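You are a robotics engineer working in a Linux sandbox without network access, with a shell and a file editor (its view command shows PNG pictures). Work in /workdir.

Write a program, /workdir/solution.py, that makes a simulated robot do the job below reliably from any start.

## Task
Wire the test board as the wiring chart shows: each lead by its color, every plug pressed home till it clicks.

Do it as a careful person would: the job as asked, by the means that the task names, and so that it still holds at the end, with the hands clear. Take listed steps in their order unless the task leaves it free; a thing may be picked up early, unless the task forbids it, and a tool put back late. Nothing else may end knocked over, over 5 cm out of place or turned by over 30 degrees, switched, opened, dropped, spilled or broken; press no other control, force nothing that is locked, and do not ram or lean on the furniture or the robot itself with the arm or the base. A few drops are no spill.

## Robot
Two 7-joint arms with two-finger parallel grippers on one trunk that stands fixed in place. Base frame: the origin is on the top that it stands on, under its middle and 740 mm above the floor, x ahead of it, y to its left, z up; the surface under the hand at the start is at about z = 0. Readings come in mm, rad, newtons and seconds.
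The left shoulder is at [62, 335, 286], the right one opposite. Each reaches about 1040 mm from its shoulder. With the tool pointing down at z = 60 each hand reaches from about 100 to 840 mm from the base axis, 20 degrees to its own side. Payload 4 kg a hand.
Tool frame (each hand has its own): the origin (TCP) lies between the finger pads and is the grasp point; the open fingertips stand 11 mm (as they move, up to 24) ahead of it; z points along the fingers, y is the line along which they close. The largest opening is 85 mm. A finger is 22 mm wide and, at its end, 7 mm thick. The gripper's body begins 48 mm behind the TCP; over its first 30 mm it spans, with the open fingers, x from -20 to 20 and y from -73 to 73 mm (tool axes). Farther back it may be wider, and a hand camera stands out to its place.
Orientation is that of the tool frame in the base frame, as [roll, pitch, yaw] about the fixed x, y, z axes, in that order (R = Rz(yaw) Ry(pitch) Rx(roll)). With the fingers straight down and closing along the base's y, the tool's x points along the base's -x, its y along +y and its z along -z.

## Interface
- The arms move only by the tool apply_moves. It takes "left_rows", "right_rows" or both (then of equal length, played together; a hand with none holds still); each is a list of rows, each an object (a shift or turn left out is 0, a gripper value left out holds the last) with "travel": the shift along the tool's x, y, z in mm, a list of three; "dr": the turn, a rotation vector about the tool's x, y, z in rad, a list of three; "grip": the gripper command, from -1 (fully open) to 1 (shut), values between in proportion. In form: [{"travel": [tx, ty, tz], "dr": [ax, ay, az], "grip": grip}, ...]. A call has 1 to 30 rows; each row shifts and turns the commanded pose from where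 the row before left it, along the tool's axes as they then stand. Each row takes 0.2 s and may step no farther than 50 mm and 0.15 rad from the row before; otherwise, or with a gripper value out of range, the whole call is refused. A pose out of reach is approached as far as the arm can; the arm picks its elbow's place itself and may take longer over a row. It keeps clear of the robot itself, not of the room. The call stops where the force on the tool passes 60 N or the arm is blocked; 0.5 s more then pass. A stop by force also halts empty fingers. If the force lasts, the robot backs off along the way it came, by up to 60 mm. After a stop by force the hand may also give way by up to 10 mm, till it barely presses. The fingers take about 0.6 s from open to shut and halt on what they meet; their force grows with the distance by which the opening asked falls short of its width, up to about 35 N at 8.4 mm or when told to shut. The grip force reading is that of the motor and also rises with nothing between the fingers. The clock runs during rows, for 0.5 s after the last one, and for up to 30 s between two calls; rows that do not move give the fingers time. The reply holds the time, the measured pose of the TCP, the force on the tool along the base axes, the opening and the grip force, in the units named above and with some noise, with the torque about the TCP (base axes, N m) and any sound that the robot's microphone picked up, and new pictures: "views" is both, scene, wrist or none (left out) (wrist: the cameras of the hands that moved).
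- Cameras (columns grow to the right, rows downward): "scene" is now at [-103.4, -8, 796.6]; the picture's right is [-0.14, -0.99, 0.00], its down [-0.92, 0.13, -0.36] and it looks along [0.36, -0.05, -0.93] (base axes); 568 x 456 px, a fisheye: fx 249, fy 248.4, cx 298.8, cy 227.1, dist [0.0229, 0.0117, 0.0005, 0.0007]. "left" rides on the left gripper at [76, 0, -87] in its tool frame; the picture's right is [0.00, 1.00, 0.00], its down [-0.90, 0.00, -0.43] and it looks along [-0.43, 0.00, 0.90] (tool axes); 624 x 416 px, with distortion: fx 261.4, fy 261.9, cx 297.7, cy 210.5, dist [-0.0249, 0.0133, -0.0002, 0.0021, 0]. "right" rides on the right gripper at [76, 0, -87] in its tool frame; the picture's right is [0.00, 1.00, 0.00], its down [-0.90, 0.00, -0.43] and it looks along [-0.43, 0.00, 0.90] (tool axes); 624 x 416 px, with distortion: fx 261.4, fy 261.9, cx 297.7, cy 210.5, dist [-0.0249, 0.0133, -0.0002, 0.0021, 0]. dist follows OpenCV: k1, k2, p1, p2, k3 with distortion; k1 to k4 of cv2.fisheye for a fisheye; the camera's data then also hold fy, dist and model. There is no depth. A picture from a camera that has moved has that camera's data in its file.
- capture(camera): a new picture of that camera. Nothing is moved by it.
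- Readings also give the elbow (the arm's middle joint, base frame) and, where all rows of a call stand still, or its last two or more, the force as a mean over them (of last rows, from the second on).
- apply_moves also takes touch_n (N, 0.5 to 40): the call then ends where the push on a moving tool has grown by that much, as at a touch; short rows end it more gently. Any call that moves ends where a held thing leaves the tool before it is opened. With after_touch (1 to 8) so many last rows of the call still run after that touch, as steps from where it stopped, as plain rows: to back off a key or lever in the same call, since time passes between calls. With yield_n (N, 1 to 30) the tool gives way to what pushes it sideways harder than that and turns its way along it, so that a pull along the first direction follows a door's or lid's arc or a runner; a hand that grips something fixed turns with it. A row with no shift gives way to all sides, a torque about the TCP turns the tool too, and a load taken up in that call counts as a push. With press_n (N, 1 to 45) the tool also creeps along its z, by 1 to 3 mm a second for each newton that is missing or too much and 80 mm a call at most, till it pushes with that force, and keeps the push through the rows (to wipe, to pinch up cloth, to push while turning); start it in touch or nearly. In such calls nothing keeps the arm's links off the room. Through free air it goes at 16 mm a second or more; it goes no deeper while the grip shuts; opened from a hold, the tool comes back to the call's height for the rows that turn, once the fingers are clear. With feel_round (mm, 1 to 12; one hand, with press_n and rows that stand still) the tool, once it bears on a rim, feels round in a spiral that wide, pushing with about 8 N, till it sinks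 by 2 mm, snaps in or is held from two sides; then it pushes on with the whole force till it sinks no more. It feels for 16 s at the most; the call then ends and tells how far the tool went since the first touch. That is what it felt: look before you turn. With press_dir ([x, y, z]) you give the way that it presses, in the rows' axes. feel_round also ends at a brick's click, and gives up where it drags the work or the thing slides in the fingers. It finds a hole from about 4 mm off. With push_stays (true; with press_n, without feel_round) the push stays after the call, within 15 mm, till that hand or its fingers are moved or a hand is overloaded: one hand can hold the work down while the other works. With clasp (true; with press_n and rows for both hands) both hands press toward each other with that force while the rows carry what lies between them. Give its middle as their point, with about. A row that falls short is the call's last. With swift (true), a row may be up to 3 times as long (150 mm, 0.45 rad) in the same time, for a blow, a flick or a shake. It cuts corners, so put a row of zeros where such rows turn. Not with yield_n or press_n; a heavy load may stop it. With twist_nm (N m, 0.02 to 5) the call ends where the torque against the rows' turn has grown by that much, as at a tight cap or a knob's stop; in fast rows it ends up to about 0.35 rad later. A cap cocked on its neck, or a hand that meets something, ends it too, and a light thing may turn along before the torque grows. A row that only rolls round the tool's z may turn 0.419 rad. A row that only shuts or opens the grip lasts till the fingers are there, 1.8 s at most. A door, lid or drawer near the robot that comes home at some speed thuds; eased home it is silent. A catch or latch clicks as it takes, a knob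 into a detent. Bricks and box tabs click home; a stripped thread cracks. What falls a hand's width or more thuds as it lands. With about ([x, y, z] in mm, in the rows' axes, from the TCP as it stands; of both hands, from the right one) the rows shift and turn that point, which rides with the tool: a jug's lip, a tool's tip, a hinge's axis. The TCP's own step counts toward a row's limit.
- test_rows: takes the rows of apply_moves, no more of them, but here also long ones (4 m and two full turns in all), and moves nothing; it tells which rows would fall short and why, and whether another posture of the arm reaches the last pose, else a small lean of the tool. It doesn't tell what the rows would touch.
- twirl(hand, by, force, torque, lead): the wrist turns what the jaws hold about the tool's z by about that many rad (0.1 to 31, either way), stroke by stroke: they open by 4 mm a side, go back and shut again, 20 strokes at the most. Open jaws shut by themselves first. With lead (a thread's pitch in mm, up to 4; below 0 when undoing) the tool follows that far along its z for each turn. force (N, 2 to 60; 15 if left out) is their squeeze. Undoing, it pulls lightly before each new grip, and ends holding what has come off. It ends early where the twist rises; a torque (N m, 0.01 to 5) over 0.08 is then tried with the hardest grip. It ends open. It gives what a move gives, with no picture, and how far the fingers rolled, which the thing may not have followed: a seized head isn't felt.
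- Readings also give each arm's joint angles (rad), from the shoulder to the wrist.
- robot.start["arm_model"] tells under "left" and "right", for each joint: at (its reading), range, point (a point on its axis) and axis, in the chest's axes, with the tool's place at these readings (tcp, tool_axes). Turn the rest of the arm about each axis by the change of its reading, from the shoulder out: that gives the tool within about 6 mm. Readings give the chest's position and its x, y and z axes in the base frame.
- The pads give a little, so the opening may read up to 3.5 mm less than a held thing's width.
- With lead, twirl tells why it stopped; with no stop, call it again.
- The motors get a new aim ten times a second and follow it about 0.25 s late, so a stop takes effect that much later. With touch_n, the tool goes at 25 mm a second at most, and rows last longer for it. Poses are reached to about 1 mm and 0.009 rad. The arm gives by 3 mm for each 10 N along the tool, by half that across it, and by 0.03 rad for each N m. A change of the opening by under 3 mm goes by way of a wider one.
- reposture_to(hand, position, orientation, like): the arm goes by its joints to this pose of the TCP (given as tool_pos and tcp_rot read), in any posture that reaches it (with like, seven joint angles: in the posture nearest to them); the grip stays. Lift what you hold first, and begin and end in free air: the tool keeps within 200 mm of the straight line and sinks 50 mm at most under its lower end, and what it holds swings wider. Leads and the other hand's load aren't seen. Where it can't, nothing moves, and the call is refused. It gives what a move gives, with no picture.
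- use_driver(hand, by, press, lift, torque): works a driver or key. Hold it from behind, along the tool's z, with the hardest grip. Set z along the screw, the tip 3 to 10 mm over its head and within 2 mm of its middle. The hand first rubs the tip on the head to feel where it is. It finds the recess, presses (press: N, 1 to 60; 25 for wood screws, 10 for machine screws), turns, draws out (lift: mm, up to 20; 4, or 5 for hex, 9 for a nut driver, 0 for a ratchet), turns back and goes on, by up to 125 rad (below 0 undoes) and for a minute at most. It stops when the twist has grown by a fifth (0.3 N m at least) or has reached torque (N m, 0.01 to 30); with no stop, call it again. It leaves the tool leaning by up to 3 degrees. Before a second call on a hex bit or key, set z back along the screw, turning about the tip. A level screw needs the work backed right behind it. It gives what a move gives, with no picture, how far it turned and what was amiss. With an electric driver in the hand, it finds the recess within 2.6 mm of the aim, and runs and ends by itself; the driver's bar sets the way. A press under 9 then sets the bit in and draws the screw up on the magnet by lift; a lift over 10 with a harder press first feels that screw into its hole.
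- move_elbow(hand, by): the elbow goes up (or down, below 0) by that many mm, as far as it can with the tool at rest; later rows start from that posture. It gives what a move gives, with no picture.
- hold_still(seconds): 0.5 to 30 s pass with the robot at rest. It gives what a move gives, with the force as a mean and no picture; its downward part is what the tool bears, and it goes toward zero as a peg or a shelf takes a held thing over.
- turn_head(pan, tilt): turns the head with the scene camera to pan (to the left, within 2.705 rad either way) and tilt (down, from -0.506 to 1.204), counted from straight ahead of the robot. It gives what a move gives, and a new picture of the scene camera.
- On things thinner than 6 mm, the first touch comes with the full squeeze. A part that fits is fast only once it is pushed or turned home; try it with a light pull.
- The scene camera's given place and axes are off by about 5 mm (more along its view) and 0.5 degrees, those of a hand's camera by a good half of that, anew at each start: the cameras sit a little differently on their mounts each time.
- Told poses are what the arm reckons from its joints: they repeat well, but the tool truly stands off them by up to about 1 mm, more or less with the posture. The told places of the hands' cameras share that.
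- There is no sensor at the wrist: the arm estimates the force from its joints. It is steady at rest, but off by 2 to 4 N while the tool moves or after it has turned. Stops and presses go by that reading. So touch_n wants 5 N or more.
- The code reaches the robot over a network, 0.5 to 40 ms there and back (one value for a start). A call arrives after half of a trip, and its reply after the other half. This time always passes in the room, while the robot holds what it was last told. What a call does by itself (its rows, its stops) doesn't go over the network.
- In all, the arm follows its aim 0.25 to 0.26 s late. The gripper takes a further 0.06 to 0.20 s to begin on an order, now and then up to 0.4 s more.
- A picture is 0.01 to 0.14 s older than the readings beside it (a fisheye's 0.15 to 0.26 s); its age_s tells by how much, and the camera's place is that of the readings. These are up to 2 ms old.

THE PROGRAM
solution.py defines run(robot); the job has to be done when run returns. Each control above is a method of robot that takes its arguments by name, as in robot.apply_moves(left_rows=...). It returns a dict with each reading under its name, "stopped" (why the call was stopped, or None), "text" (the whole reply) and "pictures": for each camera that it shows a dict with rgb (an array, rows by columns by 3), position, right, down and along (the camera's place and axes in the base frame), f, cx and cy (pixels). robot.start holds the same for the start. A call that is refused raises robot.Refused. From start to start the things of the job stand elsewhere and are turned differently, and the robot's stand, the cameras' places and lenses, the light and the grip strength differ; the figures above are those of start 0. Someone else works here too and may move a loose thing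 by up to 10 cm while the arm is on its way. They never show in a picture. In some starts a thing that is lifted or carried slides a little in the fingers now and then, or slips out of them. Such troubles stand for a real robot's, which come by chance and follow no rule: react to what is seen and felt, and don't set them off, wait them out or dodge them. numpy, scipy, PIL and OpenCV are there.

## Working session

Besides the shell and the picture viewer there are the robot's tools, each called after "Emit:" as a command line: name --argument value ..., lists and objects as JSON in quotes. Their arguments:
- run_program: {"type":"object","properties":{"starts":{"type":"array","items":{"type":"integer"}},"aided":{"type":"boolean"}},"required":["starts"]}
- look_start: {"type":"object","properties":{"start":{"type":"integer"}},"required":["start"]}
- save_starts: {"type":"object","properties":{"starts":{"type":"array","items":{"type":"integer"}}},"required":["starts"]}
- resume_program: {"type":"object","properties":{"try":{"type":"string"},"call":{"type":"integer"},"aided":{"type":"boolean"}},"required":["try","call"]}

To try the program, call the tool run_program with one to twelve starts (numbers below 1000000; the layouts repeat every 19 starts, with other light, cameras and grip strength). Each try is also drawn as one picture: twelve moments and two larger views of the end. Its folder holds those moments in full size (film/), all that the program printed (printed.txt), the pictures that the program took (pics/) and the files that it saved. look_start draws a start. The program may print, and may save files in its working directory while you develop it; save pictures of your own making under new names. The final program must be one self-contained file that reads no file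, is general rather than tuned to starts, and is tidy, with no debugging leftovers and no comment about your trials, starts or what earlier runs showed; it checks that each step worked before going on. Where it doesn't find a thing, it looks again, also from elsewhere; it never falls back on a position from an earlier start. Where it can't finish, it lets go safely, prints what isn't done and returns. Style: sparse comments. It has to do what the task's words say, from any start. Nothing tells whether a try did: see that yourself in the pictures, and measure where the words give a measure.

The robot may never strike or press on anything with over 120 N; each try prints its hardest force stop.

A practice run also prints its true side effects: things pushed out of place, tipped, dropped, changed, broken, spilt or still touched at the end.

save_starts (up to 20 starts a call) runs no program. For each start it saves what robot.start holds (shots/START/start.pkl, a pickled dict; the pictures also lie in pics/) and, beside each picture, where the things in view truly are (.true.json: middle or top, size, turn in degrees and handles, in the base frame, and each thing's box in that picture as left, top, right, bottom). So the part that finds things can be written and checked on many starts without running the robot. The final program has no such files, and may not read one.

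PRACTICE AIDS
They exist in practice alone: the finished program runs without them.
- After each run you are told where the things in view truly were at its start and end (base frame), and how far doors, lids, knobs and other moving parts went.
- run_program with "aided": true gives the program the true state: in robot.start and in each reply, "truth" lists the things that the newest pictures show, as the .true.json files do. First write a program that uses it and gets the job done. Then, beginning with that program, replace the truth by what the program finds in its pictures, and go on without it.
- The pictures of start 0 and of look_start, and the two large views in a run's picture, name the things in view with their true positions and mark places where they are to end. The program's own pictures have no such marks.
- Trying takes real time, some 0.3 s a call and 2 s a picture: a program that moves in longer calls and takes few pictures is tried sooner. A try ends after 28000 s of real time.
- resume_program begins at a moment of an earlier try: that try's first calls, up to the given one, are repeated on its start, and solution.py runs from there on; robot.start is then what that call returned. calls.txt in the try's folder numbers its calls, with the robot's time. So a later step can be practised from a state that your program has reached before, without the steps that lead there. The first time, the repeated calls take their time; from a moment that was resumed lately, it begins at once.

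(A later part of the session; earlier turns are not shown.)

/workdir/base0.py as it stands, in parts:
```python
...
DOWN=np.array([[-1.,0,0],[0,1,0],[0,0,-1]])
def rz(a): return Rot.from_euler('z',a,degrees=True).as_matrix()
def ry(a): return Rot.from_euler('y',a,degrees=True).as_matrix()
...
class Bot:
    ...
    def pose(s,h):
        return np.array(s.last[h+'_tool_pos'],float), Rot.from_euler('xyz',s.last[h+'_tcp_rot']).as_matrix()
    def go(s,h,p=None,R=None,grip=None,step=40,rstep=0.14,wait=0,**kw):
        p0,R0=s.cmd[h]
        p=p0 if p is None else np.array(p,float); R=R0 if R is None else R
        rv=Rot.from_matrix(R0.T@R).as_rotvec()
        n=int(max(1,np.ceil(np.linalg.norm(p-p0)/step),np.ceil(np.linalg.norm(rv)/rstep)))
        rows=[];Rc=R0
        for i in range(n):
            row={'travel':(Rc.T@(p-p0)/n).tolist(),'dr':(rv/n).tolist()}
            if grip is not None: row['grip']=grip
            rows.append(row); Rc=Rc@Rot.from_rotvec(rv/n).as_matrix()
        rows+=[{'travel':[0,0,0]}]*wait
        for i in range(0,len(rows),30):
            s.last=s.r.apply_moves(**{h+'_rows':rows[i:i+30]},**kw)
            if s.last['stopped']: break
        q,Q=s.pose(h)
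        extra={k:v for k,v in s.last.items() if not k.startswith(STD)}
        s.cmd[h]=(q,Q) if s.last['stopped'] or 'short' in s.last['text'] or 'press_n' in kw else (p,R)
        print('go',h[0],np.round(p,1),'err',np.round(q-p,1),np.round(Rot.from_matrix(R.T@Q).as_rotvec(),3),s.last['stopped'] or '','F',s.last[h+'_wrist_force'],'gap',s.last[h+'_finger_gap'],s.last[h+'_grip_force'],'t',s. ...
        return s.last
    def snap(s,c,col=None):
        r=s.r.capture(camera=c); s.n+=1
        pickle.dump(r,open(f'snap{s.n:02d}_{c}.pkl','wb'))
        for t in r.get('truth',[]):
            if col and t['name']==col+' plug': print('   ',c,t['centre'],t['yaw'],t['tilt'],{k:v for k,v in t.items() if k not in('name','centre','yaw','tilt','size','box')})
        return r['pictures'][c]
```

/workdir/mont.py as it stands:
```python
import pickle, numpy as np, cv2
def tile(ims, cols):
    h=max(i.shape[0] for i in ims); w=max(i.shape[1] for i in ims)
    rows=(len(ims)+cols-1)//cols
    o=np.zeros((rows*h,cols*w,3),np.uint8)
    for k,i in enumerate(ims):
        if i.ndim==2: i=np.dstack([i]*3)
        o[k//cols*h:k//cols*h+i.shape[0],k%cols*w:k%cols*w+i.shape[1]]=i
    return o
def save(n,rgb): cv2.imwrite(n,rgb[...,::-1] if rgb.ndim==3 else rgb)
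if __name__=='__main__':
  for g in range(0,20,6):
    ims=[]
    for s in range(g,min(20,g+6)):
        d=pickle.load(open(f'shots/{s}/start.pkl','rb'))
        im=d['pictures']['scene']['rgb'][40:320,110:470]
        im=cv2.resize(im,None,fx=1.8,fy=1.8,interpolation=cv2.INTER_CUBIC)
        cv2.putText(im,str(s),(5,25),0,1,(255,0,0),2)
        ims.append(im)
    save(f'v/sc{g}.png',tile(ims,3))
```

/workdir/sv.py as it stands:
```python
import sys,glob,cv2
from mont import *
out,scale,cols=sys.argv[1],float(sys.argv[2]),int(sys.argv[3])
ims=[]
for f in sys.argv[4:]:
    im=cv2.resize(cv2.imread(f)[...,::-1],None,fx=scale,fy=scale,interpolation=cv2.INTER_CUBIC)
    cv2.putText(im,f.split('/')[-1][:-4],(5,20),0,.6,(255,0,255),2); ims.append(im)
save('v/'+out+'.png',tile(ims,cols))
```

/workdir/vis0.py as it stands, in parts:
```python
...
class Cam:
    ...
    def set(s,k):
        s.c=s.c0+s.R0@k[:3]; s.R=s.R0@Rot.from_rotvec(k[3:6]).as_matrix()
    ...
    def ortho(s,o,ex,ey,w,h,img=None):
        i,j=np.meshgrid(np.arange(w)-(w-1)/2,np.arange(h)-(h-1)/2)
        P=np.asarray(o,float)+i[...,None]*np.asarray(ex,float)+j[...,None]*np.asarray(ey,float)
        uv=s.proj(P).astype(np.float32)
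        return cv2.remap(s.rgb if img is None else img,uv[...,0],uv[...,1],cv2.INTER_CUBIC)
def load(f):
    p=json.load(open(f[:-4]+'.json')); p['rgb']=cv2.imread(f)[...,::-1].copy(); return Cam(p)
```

View /workdir/v/a.png

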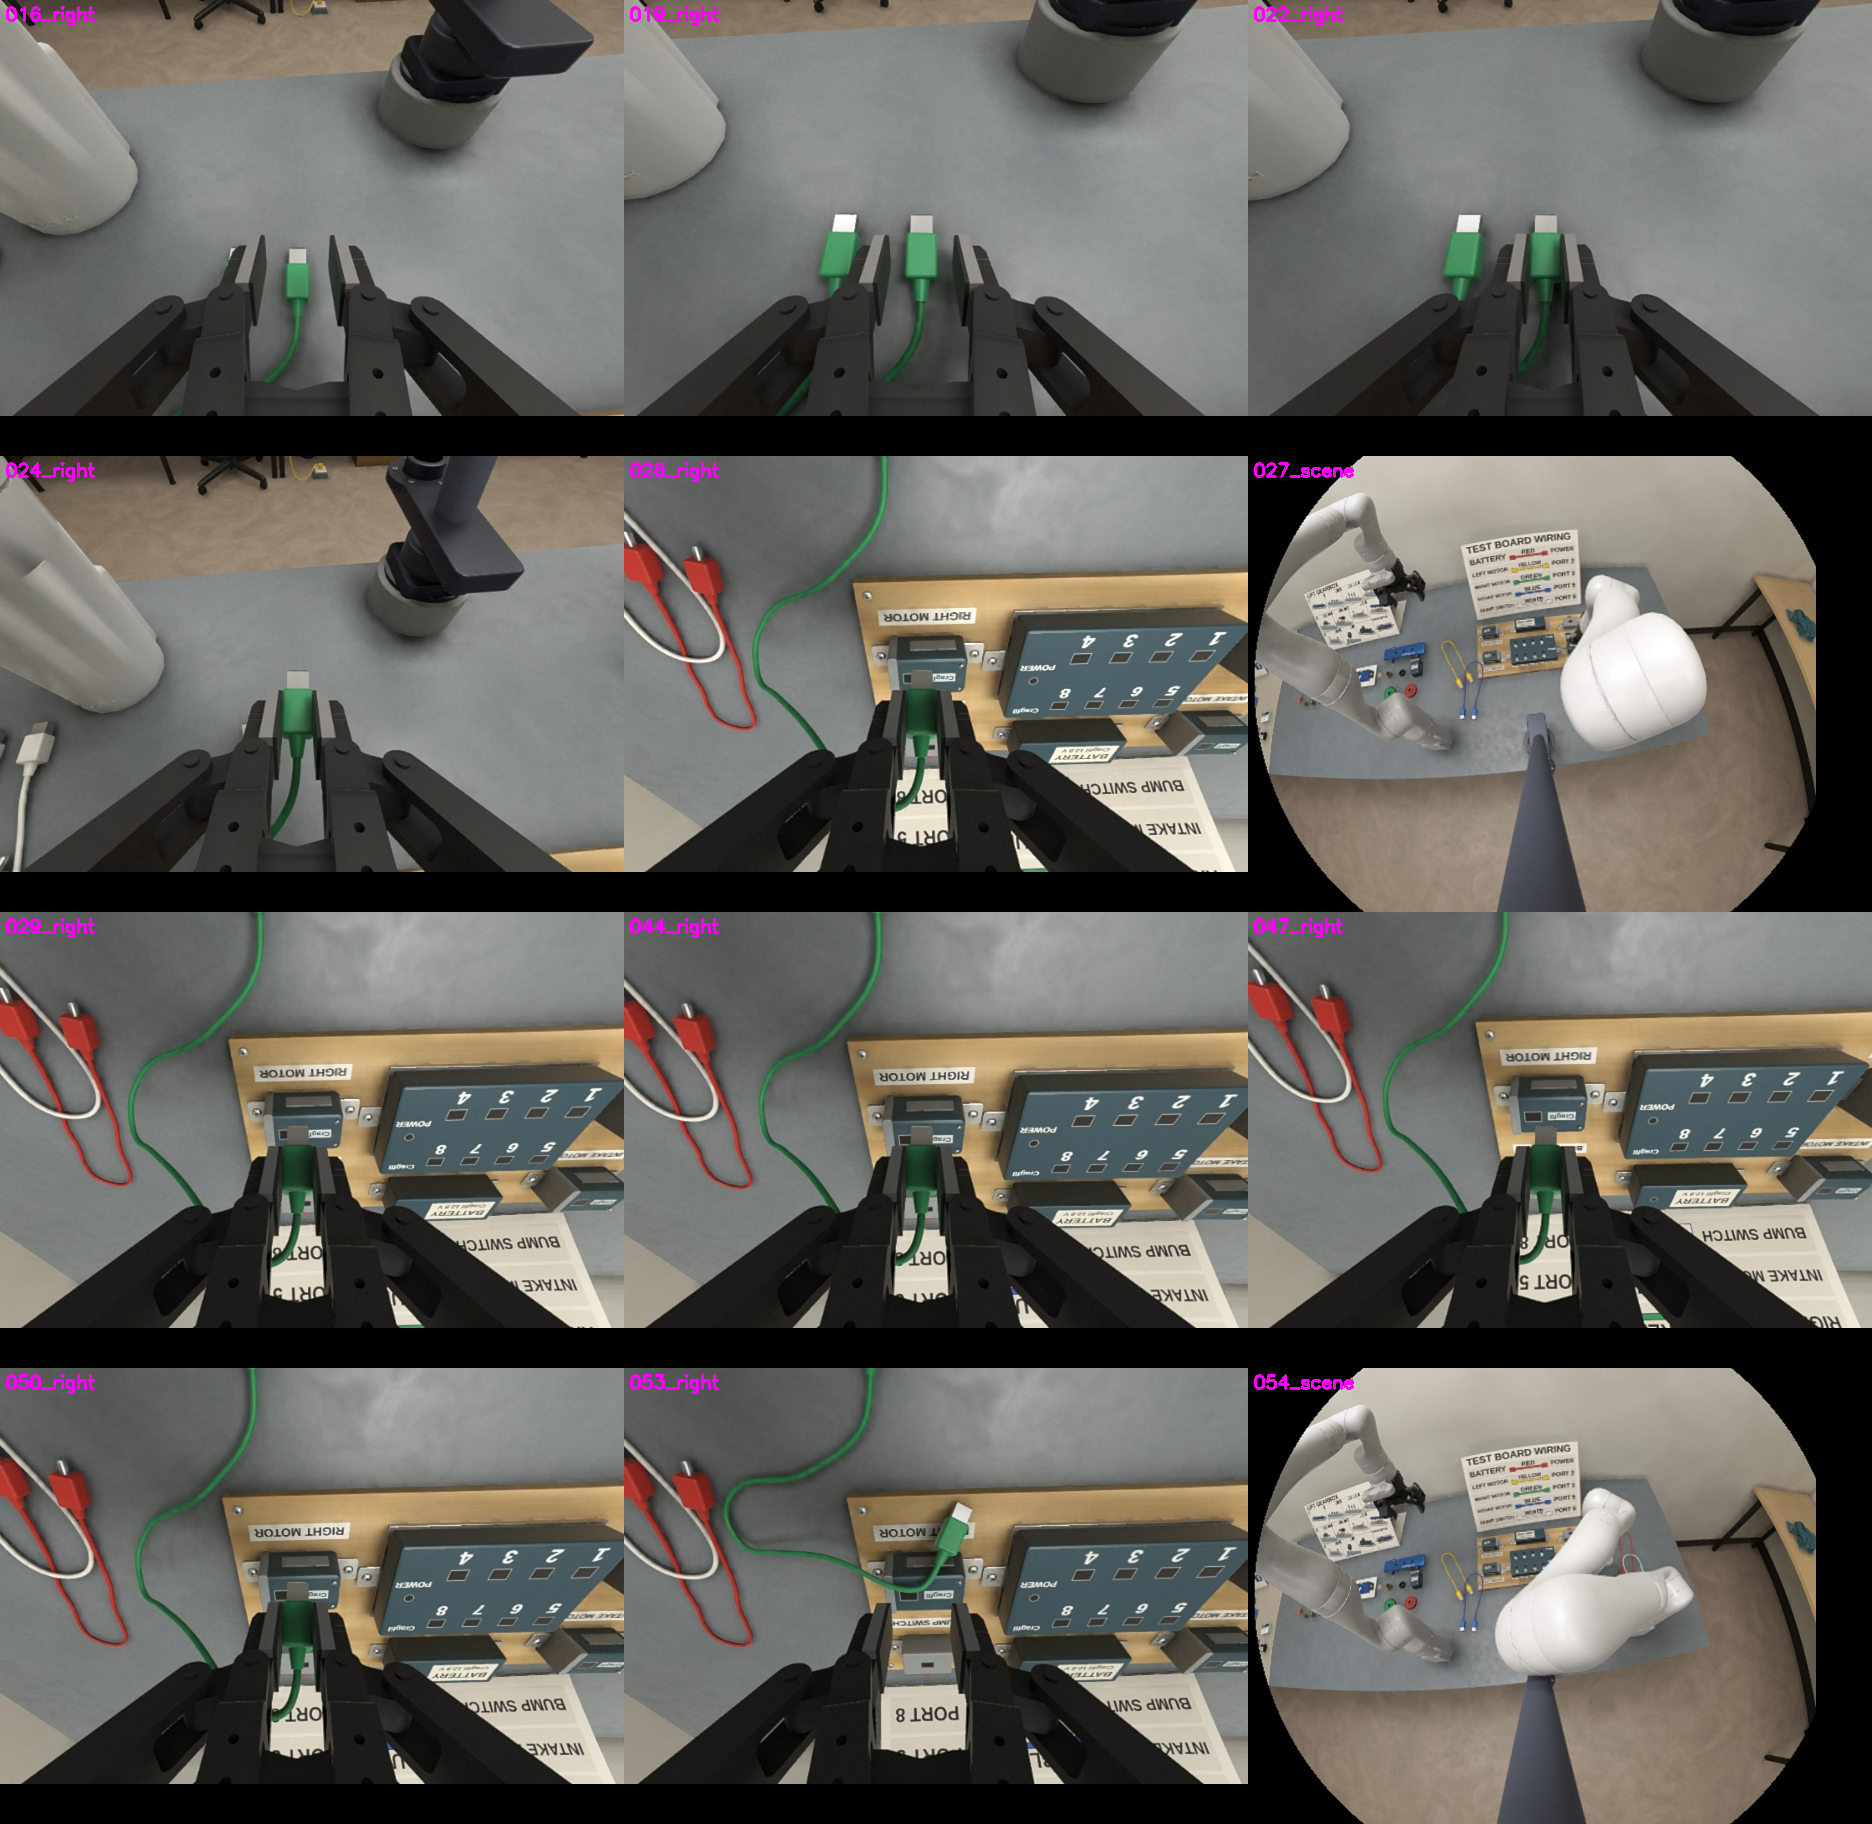

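```bash
cd /workdir; sed -i "s/'gap',s.last\[h+'_finger_gap'\],s.last\[h+'_grip_force'\]/'M',s.last[h+'_moment'],'gap',s.last[h+'_finger_gap']/; s/s.last\['stopped'\] or ''/(s.last['stopped'] or '')[:130]/" base0.py; cat base0.py > solution.py; cat >> solution.py <<'E'
def run(robot):
    b=Bot(robot); h='right'; Z=np.array([0,0,1.])
    b.go('left',[400,330,300],DOWN)
    b.go(h,[300,-200,200],DOWN,grip=0.25)
    th=50
    R=rz(-6)@ry(th)@DOWN; u=rz(-6)[:,0]
    body=np.array([161,-152,7])+2.5*u
    corner=body+1*u; corner[2]=1.
    p=corner-R@np.array([-11,0,24.])
    b.go(h,p+50*Z,R)
    b.go(h,p+10*Z);b.go(h,p,step=3,wait=2); b.snap(h,'green')
    b.go(h,grip=1); b.snap(h,'green')
    tip=R.T@(body-23.5*u-b.pose(h)[0]); tip[1]=0; print('tip',tip)
    b.go(h,p+100*Z,step=20); b.snap(h,'green')
    R=ry(th-90)@DOWN
    S=np.array([302.85,-20.9,42])
    b.go(h,S+50*Z-R@tip,R,step=20); b.snap(h,'green'); b.snap('scene','green'); print(b.last['text'])
    b.go('left',[250,250,130],rz(-90)@ry(-45)@DOWN); b.snap('left')
    b.go(h,S+5*Z-R@tip,R,step=20,wait=2); b.snap(h,'green')
    for d in (0,2,4,6,8,10,12,14,16,18,20,22):
        r=b.go(h,S-d*Z-R@tip,R,step=2,wait=3)
        if r[h+'_wrist_force'][2]>20: break
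    b.snap(h,'green'); b.snap('left')
    b.go(h,S+3*Z-R@tip,R,step=2,wait=3,touch_n=30)
    b.snap(h,'green')
    print('.'*2000)
E
```

```text
(no output)
```

Emit:
run_program --starts '[0]' --aided true

```text
start 0: the program ran to its end; ended at 48 s after 34 calls; force stops 0; side effects: wire green lead a is still touched; picture: runs/005_start0/film.png
truly, at the start (base frame, mm): red lead middle [346.0, -381.0, 3.0]; red plug middle [233.0, -376.0, 7.0], turned -104.0 degrees; yellow lead middle [353.0, 284.0, 3.0]; yellow plug middle [242.0, 256.0, 7.0], turned -65.0 degrees; yellow plug middle [259.0, 217.0, 7.0], turned -65.0 degrees; green lead middle [245.0, -233.0, 3.0]; green plug middle [161.0, -152.0, 7.0], turned -96.0 degrees; green plug middle [157.0, -194.0, 7.0], turned -96.0 degrees; blue lead middle [240.0, 205.0, 9.0]; blue plug middle [133.0, 246.0, 7.0], turned -99.0 degrees; blue plug middle [127.0, 204.0, 7.0], turned -99.0 degrees; white lead middle [248.0, -389.0, 4.0]; wiring chart middle [612.0, -21.0, 133.0], turned -87.0 degrees
truly, at the end (base frame, mm): red lead middle [346.0, -381.0, 3.0]; red plug middle [243.0, -335.0, 7.0], turned -104.0 degrees; red plug middle [233.0, -376.0, 7.0], turned -104.0 degrees; yellow lead middle [353.0, 284.0, 3.0]; yellow plug middle [242.0, 256.0, 7.0], turned -65.0 degrees; yellow plug middle [259.0, 217.0, 7.0], turned -65.0 degrees; green lead middle [279.0, -163.0, 73.0]; green plug middle [259.0, -76.0, 118.0], turned -93.0 degrees; green plug middle [153.0, -186.0, 9.0], turned -61.0 degrees; blue lead middle [240.0, 205.0, 9.0]; blue plug middle [133.0, 246.0, 7.0], turned -99.0 degrees; blue plug middle [127.0, 204.0, 7.0], turned -99.0 degrees; white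 lead middle [248.0, -389.0, 4.0]; white plug middle [135.0, -380.0, 7.0], turned -86.0 degrees; white plug middle [138.0, -422.0, 7.0], turned -86.0 degrees; red gear middle [240.0, 455.0, 6.0], turned 97.0 degrees
e, trunk or arm so far': '45 N'}
    right [245.0, -75.0, 98.0] -93.0 37 {'foot_top_z': [75.0, 121.0]}
    right [153.0, -186.0, 9.0] -62.0 81 {'foot_top_z': [-2.0, 19.0]}
go r [284.6 -20.9  80.7] err [-31.  -55.6  59.6] [-0.     0.649  0.049]  F [-2.5, 1.2, -1.4] M [-0.29, -0.37, 0.08] gap 16.1 t 48.1 {'hardest press of base, trunk or arm so far': '45 N'}
    right [259.0, -76.0, 118.0] -93.0 37 {'foot_top_z': [95.0, 141.0]}
    right [153.0, -186.0, 9.0] -61.0 75 {'foot_top_z': [-3.0, 22.0]}
.....................................................................................................................................................................................................................................................................................................................................................................................................................................................................................................................................................................................................................................................................................................................................................................................................................................................................................................................................................................................................................................................................................................................................................................................................................................................................................................................................................................................................................................................................................................................................................................................................................................................................................................................................................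...........................................................................................................................................................................................................................................................................................................................
```

```bash
cd /workdir; cut -c1-330 runs/005*/printed.txt | grep -v '^left_\|^chest\|^\.\.\.'; python3 sv.py a 1 3 $(ls runs/005*/pics/*.png | tail -n +8)
```

```text
go l [400. 330. 300.] err [-0.6  0.1  0.3] [ 0.001 -0.002 -0.   ]  F [2.7, -0.3, -0.7] M [0.03, 0.33, -0.15] gap 85.2 t 2.8 
go r [ 300. -200.  200.] err [-0.1 -0.7  0. ] [-0.002 -0.002 -0.004]  F [2.0, -0.4, -0.2] M [0.08, 0.28, 0.0] gap 31.6 t 5.1 
go r [ 175.7 -153.5   74.9] err [-0.4  0.  -0.1] [ 0.     0.    -0.001]  F [2.0, 0.1, -0.1] M [0.07, 0.26, 0.14] gap 31.6 t 7.0 
go r [ 175.7 -153.5   34.9] err [-0.4 -0.9 -0.2] [ 0.002  0.005 -0.   ]  F [1.2, 0.9, 0.3] M [-0.22, 0.15, 0.23] gap 31.6 t 7.7 
go r [ 175.7 -153.5   24.9] err [-0.1 -0.2  0.4] [ 0.001  0.    -0.001]  F [2.2, 0.3, 0.2] M [-0.14, 0.27, 0.08] gap 31.6 t 9.5 
    right [161.0, -152.0, 7.0] -96.0 90 {'foot_top_z': [0.0, 14.0]}
    right [157.0, -194.0, 7.0] -96.0 90 {'foot_top_z': [0.0, 14.0]}
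go r [ 175.7 -153.5   24.9] err [-0.1 -0.2  0.4] [ 0.001  0.    -0.001]  F [2.3, 0.5, 0.1] M [-0.17, 0.28, 0.08] gap 16.1 t 10.4 
    right [161.0, -152.0, 7.0] -96.0 90 {'foot_top_z': [0.0, 14.0]}
    right [157.0, -194.0, 7.0] -96.0 90 {'foot_top_z': [0.0, 14.0]}
tip [ 8.92743755  0.         39.10905181]
go r [ 175.7 -153.5  124.9] err [ 0.6 -0.9  0.7] [ 0.    -0.002 -0.001]  F [1.5, 0.9, -2.3] M [-0.21, 0.37, -0.13] gap 16.1 t 12.0 
    right [162.0, -153.0, 108.0] -96.0 90 {'foot_top_z': [100.0, 115.0]}
    right [155.0, -191.0, 7.0] -84.0 90 {'foot_top_z': [0.0, 14.0]}
go r [284.6 -20.9 127.7] err [-49.2 -60.4  -1.1] [-0.001  0.712  0.05 ]  F [-0.3, 0.2, -2.1] M [-0.09, -0.12, 0.07] gap 16.1 t 14.0 {'right hand out of reach, approached as far as the arm can': "row 7 (row 7: the arm would meet the robot's body; short by 6.0 mm and 0.052 rad)"}
    right [239.0, -81.0, 104.0] -93.0 41 {'foot_top_z': [81.0, 126.0]}
    right [153.0, -187.0, 9.0] -63.0 79 {'foot_top_z': [-2.0, 20.0]}
    scene [239.0, -81.0, 104.0] -93.0 41 {'foot_top_z': [81.0, 126.0]}
    scene [153.0, -187.0, 9.0] -63.0 80 {'foot_top_z': [-2.0, 20.0]}
clock: 14.0
right_tool_pos: [235.4, -81.3, 126.6]
right_tcp_rot: [3.124, -0.014, 3.096]
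right_wrist_force: [-0.3, 0.2, -2.1]
right_moment: [-0.09, -0.12, 0.07]
right_finger_gap: 16.1
right_grip_force: 34.1
right_joint angles: [1.939, 0.803, 1.604, 2.26, -0.932, 1.15, -2.997]
right_elbow: [-39.1, -38.9, 574.2]
right hand out of reach, approached as far as the arm can: row 7 (row 7: the arm would meet the robot's body; short by 6.0 mm and 0.052 rad)
right joints allow a turn about the tool's z of: [0.0, -6.283]
head pan, tilt: [-0.138, 1.201]
go l [250. 250. 130.] err [1.1 2.3 0.6] [-0.013 -0.009 -0.007]  F [0.5, -0.9, 0.1] M [0.28, 0.01, 0.15] gap 85.2 t 17.9 {'the left upper arm leant on something, up to 33 N': '', 'hardest press of base, trunk or arm so far': '32 N'}
go r [284.6 -20.9  82.7] err [-49.  -60.4  43.9] [-0.001  0.716  0.05 ]  F [0.2, 0.0, -2.4] M [-0.07, 0.15, 0.02] gap 16.1 t 18.7 {'right hand out of reach, approached as far as the arm can': "row 1 (row 1: the arm would meet the robot's body; short by 15.0 mm and 0.122 rad)", 'the left upper arm leant on something, up to 47 N':
    right [240.0, -81.0, 104.0] -93.0 41 {'foot_top_z': [82.0, 126.0]}
    right [153.0, -187.0, 9.0] -63.0 80 {'foot_top_z': [-2.0, 20.0]}
go r [284.6 -20.9  77.7] err [-44.6 -55.2  43.9] [-0.     0.649  0.049]  F [0.4, 0.4, -0.6] M [-0.07, 0.1, 0.01] gap 16.1 t 29.6 {'hardest press of base, trunk or arm so far': '45 N'}
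go r [284.6 -20.9  75.7] err [-45.5 -54.1  45. ] [-0.     0.649  0.049]  F [1.8, -0.5, 0.2] M [0.16, 0.27, 0.05] gap 16.1 t 30.9 {'hardest press of base, trunk or arm so far': '45 N'}
go r [284.6 -20.9  73.7] err [-45.5 -54.1  46.9] [-0.     0.649  0.049]  F [1.7, -0.6, 0.2] M [0.17, 0.26, 0.04] gap 16.1 t 32.3 {'hardest press of base, trunk or arm so far': '45 N'}
go r [284.6 -20.9  71.7] err [-45.5 -54.1  48.9] [-0.     0.649  0.049]  F [1.6, -0.6, 0.3] M [0.18, 0.26, 0.01] gap 16.1 t 33.6 {'hardest press of base, trunk or arm so far': '45 N'}
go r [284.6 -20.9  69.7] err [-45.5 -54.1  50.9] [-0.     0.649  0.049]  F [1.4, -0.4, 0.1] M [0.13, 0.21, 0.02] gap 16.1 t 34.9 {'hardest press of base, trunk or arm so far': '45 N'}
go r [284.6 -20.9  67.7] err [-45.5 -54.1  52.9] [-0.     0.649  0.049]  F [1.5, -0.7, 0.2] M [0.16, 0.25, 0.02] gap 16.1 t 36.3 {'hardest press of base, trunk or arm so far': '45 N'}
go r [284.6 -20.9  65.7] err [-45.5 -54.1  54.9] [-0.     0.649  0.049]  F [1.7, -0.6, 0.3] M [0.17, 0.27, 0.03] gap 16.1 t 37.6 {'hardest press of base, trunk or arm so far': '45 N'}
go r [284.6 -20.9  63.7] err [-45.5 -54.1  56.9] [-0.     0.649  0.049]  F [1.5, -0.7, 0.1] M [0.17, 0.23, 0.02] gap 16.1 t 38.9 {'hardest press of base, trunk or arm so far': '45 N'}
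go r [284.6 -20.9  61.7] err [-45.5 -54.1  58.9] [-0.     0.649  0.049]  F [1.3, -0.6, 0.0] M [0.17, 0.2, 0.02] gap 16.1 t 40.3 {'hardest press of base, trunk or arm so far': '45 N'}
go r [284.6 -20.9  59.7] err [-45.5 -54.1  60.9] [-0.     0.649  0.049]  F [1.2, -0.7, 0.1] M [0.18, 0.19, 0.04] gap 16.1 t 41.6 {'hardest press of base, trunk or arm so far': '45 N'}
go r [284.6 -20.9  57.7] err [-45.5 -54.1  62.9] [-0.     0.649  0.049]  F [1.3, -0.6, -0.2] M [0.16, 0.22, 0.04] gap 16.1 t 42.9 {'hardest press of base, trunk or arm so far': '45 N'}
go r [284.6 -20.9  55.7] err [-45.5 -54.1  64.9] [-0.     0.649  0.049]  F [1.2, -0.7, -0.1] M [0.16, 0.21, 0.03] gap 16.1 t 44.2 {'hardest press of base, trunk or arm so far': '45 N'}
    right [245.0, -75.0, 98.0] -93.0 37 {'foot_top_z': [75.0, 121.0]}
    right [153.0, -186.0, 9.0] -62.0 81 {'foot_top_z': [-2.0, 19.0]}
go r [284.6 -20.9  80.7] err [-31.  -55.6  59.6] [-0.     0.649  0.049]  F [-2.5, 1.2, -1.4] M [-0.29, -0.37, 0.08] gap 16.1 t 48.1 {'hardest press of base, trunk or arm so far': '45 N'}
    right [259.0, -76.0, 118.0] -93.0 37 {'foot_top_z': [95.0, 141.0]}
    right [153.0, -186.0, 9.0] -61.0 75 {'foot_top_z': [-3.0, 22.0]}
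```

View /workdir/v/a.png

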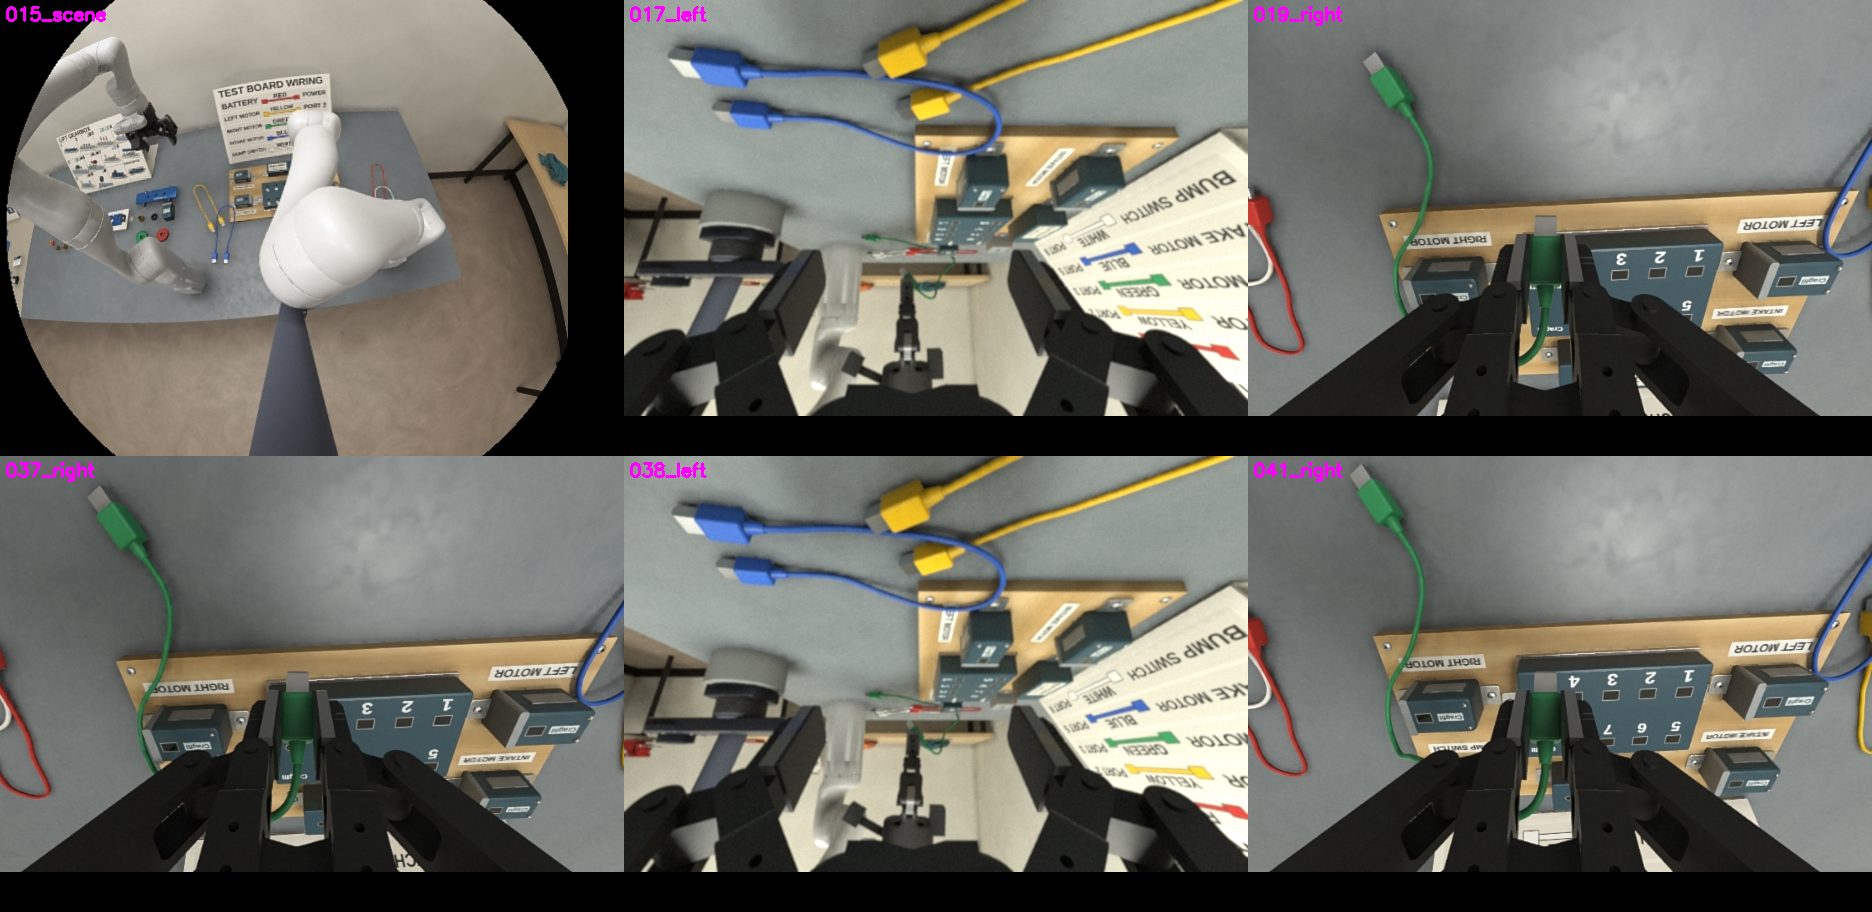

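```bash
cd /workdir; head -13 runs/005_start0/calls.txt | tr '\n' ';'; cat base0.py > solution.py; cat >> solution.py <<'E'
def run(robot):
    b=Bot(robot); h='right'; Z=np.array([0,0,1.])
    th=50; tip=np.array([8.93,0,39.1])
    b.go(h,[230,-100,140],ry(10)@DOWN)
    b.go(h,[260,-70,140],rz(90)@ry(-10)@DOWN)
    R=rz(180)@ry(th-90)@DOWN
    S=np.array([302.85,-20.9,42])
    b.go(h,S+50*Z-R@tip,R,step=20); b.snap(h,'green'); b.snap('scene'); print(b.last['right_joint angles'])
    b.go(h,S+5*Z-R@tip,R,step=20,wait=2); b.snap(h,'green')
    for d in (0,2,4,6,8,10,12,14,16,18,20,22):
        r=b.go(h,S-d*Z-R@tip,R,step=2,wait=3)
        if r[h+'_wrist_force'][2]>20: break
    b.snap(h,'green')
    b.go(h,S+3*Z-R@tip,R,step=2,wait=3,touch_n=30)
    b.snap(h,'green')
    print(' '*2000)
E
cat > t1.py <<'E'
from vis0 import *
c=load('runs/005_start0/pics/038_left.png'); k,_,_=pickle.load(open('ba.pkl','rb')); c.set(k)
r=pickle.load(open(sorted(glob.glob('runs/005_start0/snap*left.pkl'))[-1],'rb'))
p=np.array(r['right_tool_pos']); R=Rot.from_euler('xyz',r['right_tcp_rot']).as_matrix()
im=c.ortho(p-50*R[:,2],R[:,0]/3,R[:,2]/3,720,600)
for a in range(-140,141,20):
    x=int(360+3*a); y=int(300+3*(a+50)); cv2.line(im,(x,0),(x,600),(255,0,0),1); cv2.line(im,(0,y),(720,y),(255,0,0),1); cv2.putText(im,str(a),(x,12),0,.4,(255,255,0)); cv2.putText(im,str(a),(0,y),0,.4,(255,255,0))
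save('v/b.png',im)
E
python3 t1.py
```

```text
1 2.8 s apply_moves;2 5.1 s apply_moves;3 7.0 s apply_moves;4 7.7 s apply_moves;5 9.5 s apply_moves;6 9.5 s capture;7 10.4 s apply_moves;8 10.5 s capture;9 12.0 s apply_moves;10 12.0 s capture;11 14.0 s apply_moves;12 14.0 s capture;13 14.0 s capture;Traceback (most recent call last):
  File "/workdir/t1.py", line 4, in <module>
    p=np.array(r['right_tool_pos']); R=Rot.from_euler('xyz',r['right_tcp_rot']).as_matrix()
               ~^^^^^^^^^^^^^^^^^^
KeyError: 'right_tool_pos'
```

Emit:
resume_program --try "005_start0" --call 9 --aided true

```text
start 0: the program ran to its end; ended at 37 s after 19 calls; force stops 0; side effects: wire green lead a is still touched; wire green lead is still touched; picture: runs/006_start0/film.png
truly, at the start (base frame, mm): red lead middle [346.0, -381.0, 3.0]; red plug middle [233.0, -376.0, 7.0], turned -104.0 degrees; yellow lead middle [353.0, 284.0, 3.0]; yellow plug middle [242.0, 256.0, 7.0], turned -65.0 degrees; yellow plug middle [259.0, 217.0, 7.0], turned -65.0 degrees; green lead middle [245.0, -233.0, 3.0]; green plug middle [161.0, -152.0, 7.0], turned -96.0 degrees; green plug middle [157.0, -194.0, 7.0], turned -96.0 degrees; blue lead middle [240.0, 205.0, 9.0]; blue plug middle [133.0, 246.0, 7.0], turned -99.0 degrees; blue plug middle [127.0, 204.0, 7.0], turned -99.0 degrees; white lead middle [248.0, -389.0, 4.0]; wiring chart middle [612.0, -21.0, 133.0], turned -87.0 degrees
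truly, at the end (base frame, mm): red plug middle [233.0, -376.0, 7.0], turned -104.0 degrees; yellow lead middle [353.0, 284.0, 3.0]; yellow plug middle [242.0, 256.0, 7.0], turned -65.0 degrees; yellow plug middle [259.0, 217.0, 7.0], turned -65.0 degrees; green lead middle [313.0, -64.0, 49.0]; green plug middle [304.0, -21.0, 65.0], turned 90.0 degrees; green plug middle [201.0, -152.0, 8.0], turned -37.0 degrees; blue lead middle [240.0, 205.0, 9.0]; blue plug middle [133.0, 246.0, 7.0], turned -99.0 degrees; blue plug middle [127.0, 204.0, 7.0], turned -99.0 degrees; white lead middle [248.0, -389.0, 4.0]; white plug middle [135.0, -380.0, 7.0], turned -86.0 degrees; white plug middle [138.0, -422.0, 7.0], turned -86.0 degrees; wiring chart middle [612.0, -21.0, 133.0], turned -87.0 degrees; lift motor middle [325.0, 430.0, 17.0], turned -86.0 degrees; cover plate middle [410.0, 497.0, 20.0], turned -90.0 degrees
.004 -0.018  0.001]  F [-1.9, -6.7, 23.5] M [0.26, -0.01, 0.2] gap 16.1 t 33.8 
    right [302.0, -21.0, 52.0] 90.0 1 {'foot_top_z': [29.0, 76.0]}
    right [201.0, -152.0, 8.0] -37.0 86 {'foot_top_z': [-1.0, 17.0]}
go r [321.1 -20.9  80.7] err [ 0.9  0.2 -0.2] [-0.002 -0.005  0.004]  F [-0.4, -1.8, -0.3] M [-0.04, 0.39, -0.23] gap 16.1 t 37.0 {'heard': 'pop'}
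    right [304.0, -21.0, 65.0] 90.0 1 {'foot_top_z': [41.0, 88.0]}
    right [201.0, -152.0, 8.0] -37.0 86 {'foot_top_z': [-1.0, 17.0]}
```

```bash
cd /workdir; cut -c1-330 runs/006*/printed.txt | grep -v '^left_\|^chest\|^     '; python3 sv.py a 1 3 $(ls runs/006*/pics/*.png | tail -n 5)
```

```text
go r [ 230. -100.  140.] err [-0.1  1.2 -0.7] [ 0.002 -0.002  0.006]  F [0.0, -0.5, -1.3] M [0.04, -0.13, 0.05] gap 16.1 t 13.7 
go r [260. -70. 140.] err [ 0.2  0.7 -0.4] [0.002 0.001 0.005]  F [-0.7, -1.6, 1.9] M [0.2, -0.04, -0.08] gap 16.1 t 16.7 
go r [321.1 -20.9 127.7] err [ 0.8  0.2 -0.8] [-0.002 -0.005  0.002]  F [-0.6, -0.9, 3.1] M [0.22, -0.33, -0.07] gap 16.1 t 19.6 
    right [303.0, -21.0, 111.0] 90.0 0 {'foot_top_z': [87.0, 134.0]}
    right [200.0, -152.0, 8.0] -35.0 83 {'foot_top_z': [-2.0, 18.0]}
[0.887, 0.894, 0.545, 1.436, -0.649, 1.649, -0.171]
go r [321.1 -20.9  82.7] err [-0.3  0.5 -1.3] [-0.002 -0.005  0.004]  F [0.4, 0.1, 3.9] M [-0.01, -0.13, 0.27] gap 16.1 t 21.2 
    right [302.0, -20.0, 65.0] 90.0 0 {'foot_top_z': [42.0, 89.0]}
    right [201.0, -152.0, 8.0] -37.0 86 {'foot_top_z': [-1.0, 16.0]}
go r [321.1 -20.9  77.7] err [-0.3 -0.4 -0.2] [-0.004 -0.009  0.005]  F [-0.4, -2.4, 6.8] M [-0.05, -0.11, 0.35] gap 16.1 t 23.0 
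go r [321.1 -20.9  75.7] err [-0.3 -0.2 -0.2] [-0.004 -0.007  0.005]  F [0.4, -2.4, 6.8] M [0.02, -0.11, 0.3] gap 16.1 t 24.3 
go r [321.1 -20.9  73.7] err [-0.2 -0.4  0.8] [-0.004 -0.009  0.005]  F [0.2, -3.3, 8.6] M [0.14, -0.07, 0.23] gap 16.1 t 25.7 
go r [321.1 -20.9  71.7] err [-0.2 -0.2  1.8] [-0.005 -0.011  0.004]  F [-0.5, -3.5, 11.4] M [0.03, -0.05, 0.27] gap 16.1 t 27.0 
go r [321.1 -20.9  69.7] err [-0.3 -0.5  2.9] [-0.005 -0.012  0.004]  F [-0.5, -3.8, 13.8] M [0.0, 0.02, 0.28] gap 16.1 t 28.3 
go r [321.1 -20.9  67.7] err [-0.  -0.6  2.7] [-0.005 -0.012  0.004]  F [-1.2, -4.3, 13.2] M [0.13, -0.16, 0.35] gap 16.1 t 29.6 
go r [321.1 -20.9  65.7] err [-0.  -0.5  2.7] [-0.004 -0.012  0.004]  F [-0.6, -5.1, 14.7] M [0.24, -0.13, 0.24] gap 16.1 t 31.0 {'heard': 'snap'}
go r [321.1 -20.9  63.7] err [ 0.1 -0.6  4.6] [-0.003 -0.014  0.002]  F [-1.4, -6.0, 18.7] M [0.29, -0.05, 0.23] gap 16.1 t 32.5 
go r [321.1 -20.9  61.7] err [ 0.2 -0.5  6.4] [-0.004 -0.018  0.001]  F [-1.9, -6.7, 23.5] M [0.26, -0.01, 0.2] gap 16.1 t 33.8 
    right [302.0, -21.0, 52.0] 90.0 1 {'foot_top_z': [29.0, 76.0]}
    right [201.0, -152.0, 8.0] -37.0 86 {'foot_top_z': [-1.0, 17.0]}
go r [321.1 -20.9  80.7] err [ 0.9  0.2 -0.2] [-0.002 -0.005  0.004]  F [-0.4, -1.8, -0.3] M [-0.04, 0.39, -0.23] gap 16.1 t 37.0 {'heard': 'pop'}
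    right [304.0, -21.0, 65.0] 90.0 1 {'foot_top_z': [41.0, 88.0]}
    right [201.0, -152.0, 8.0] -37.0 86 {'foot_top_z': [-1.0, 17.0]}
```

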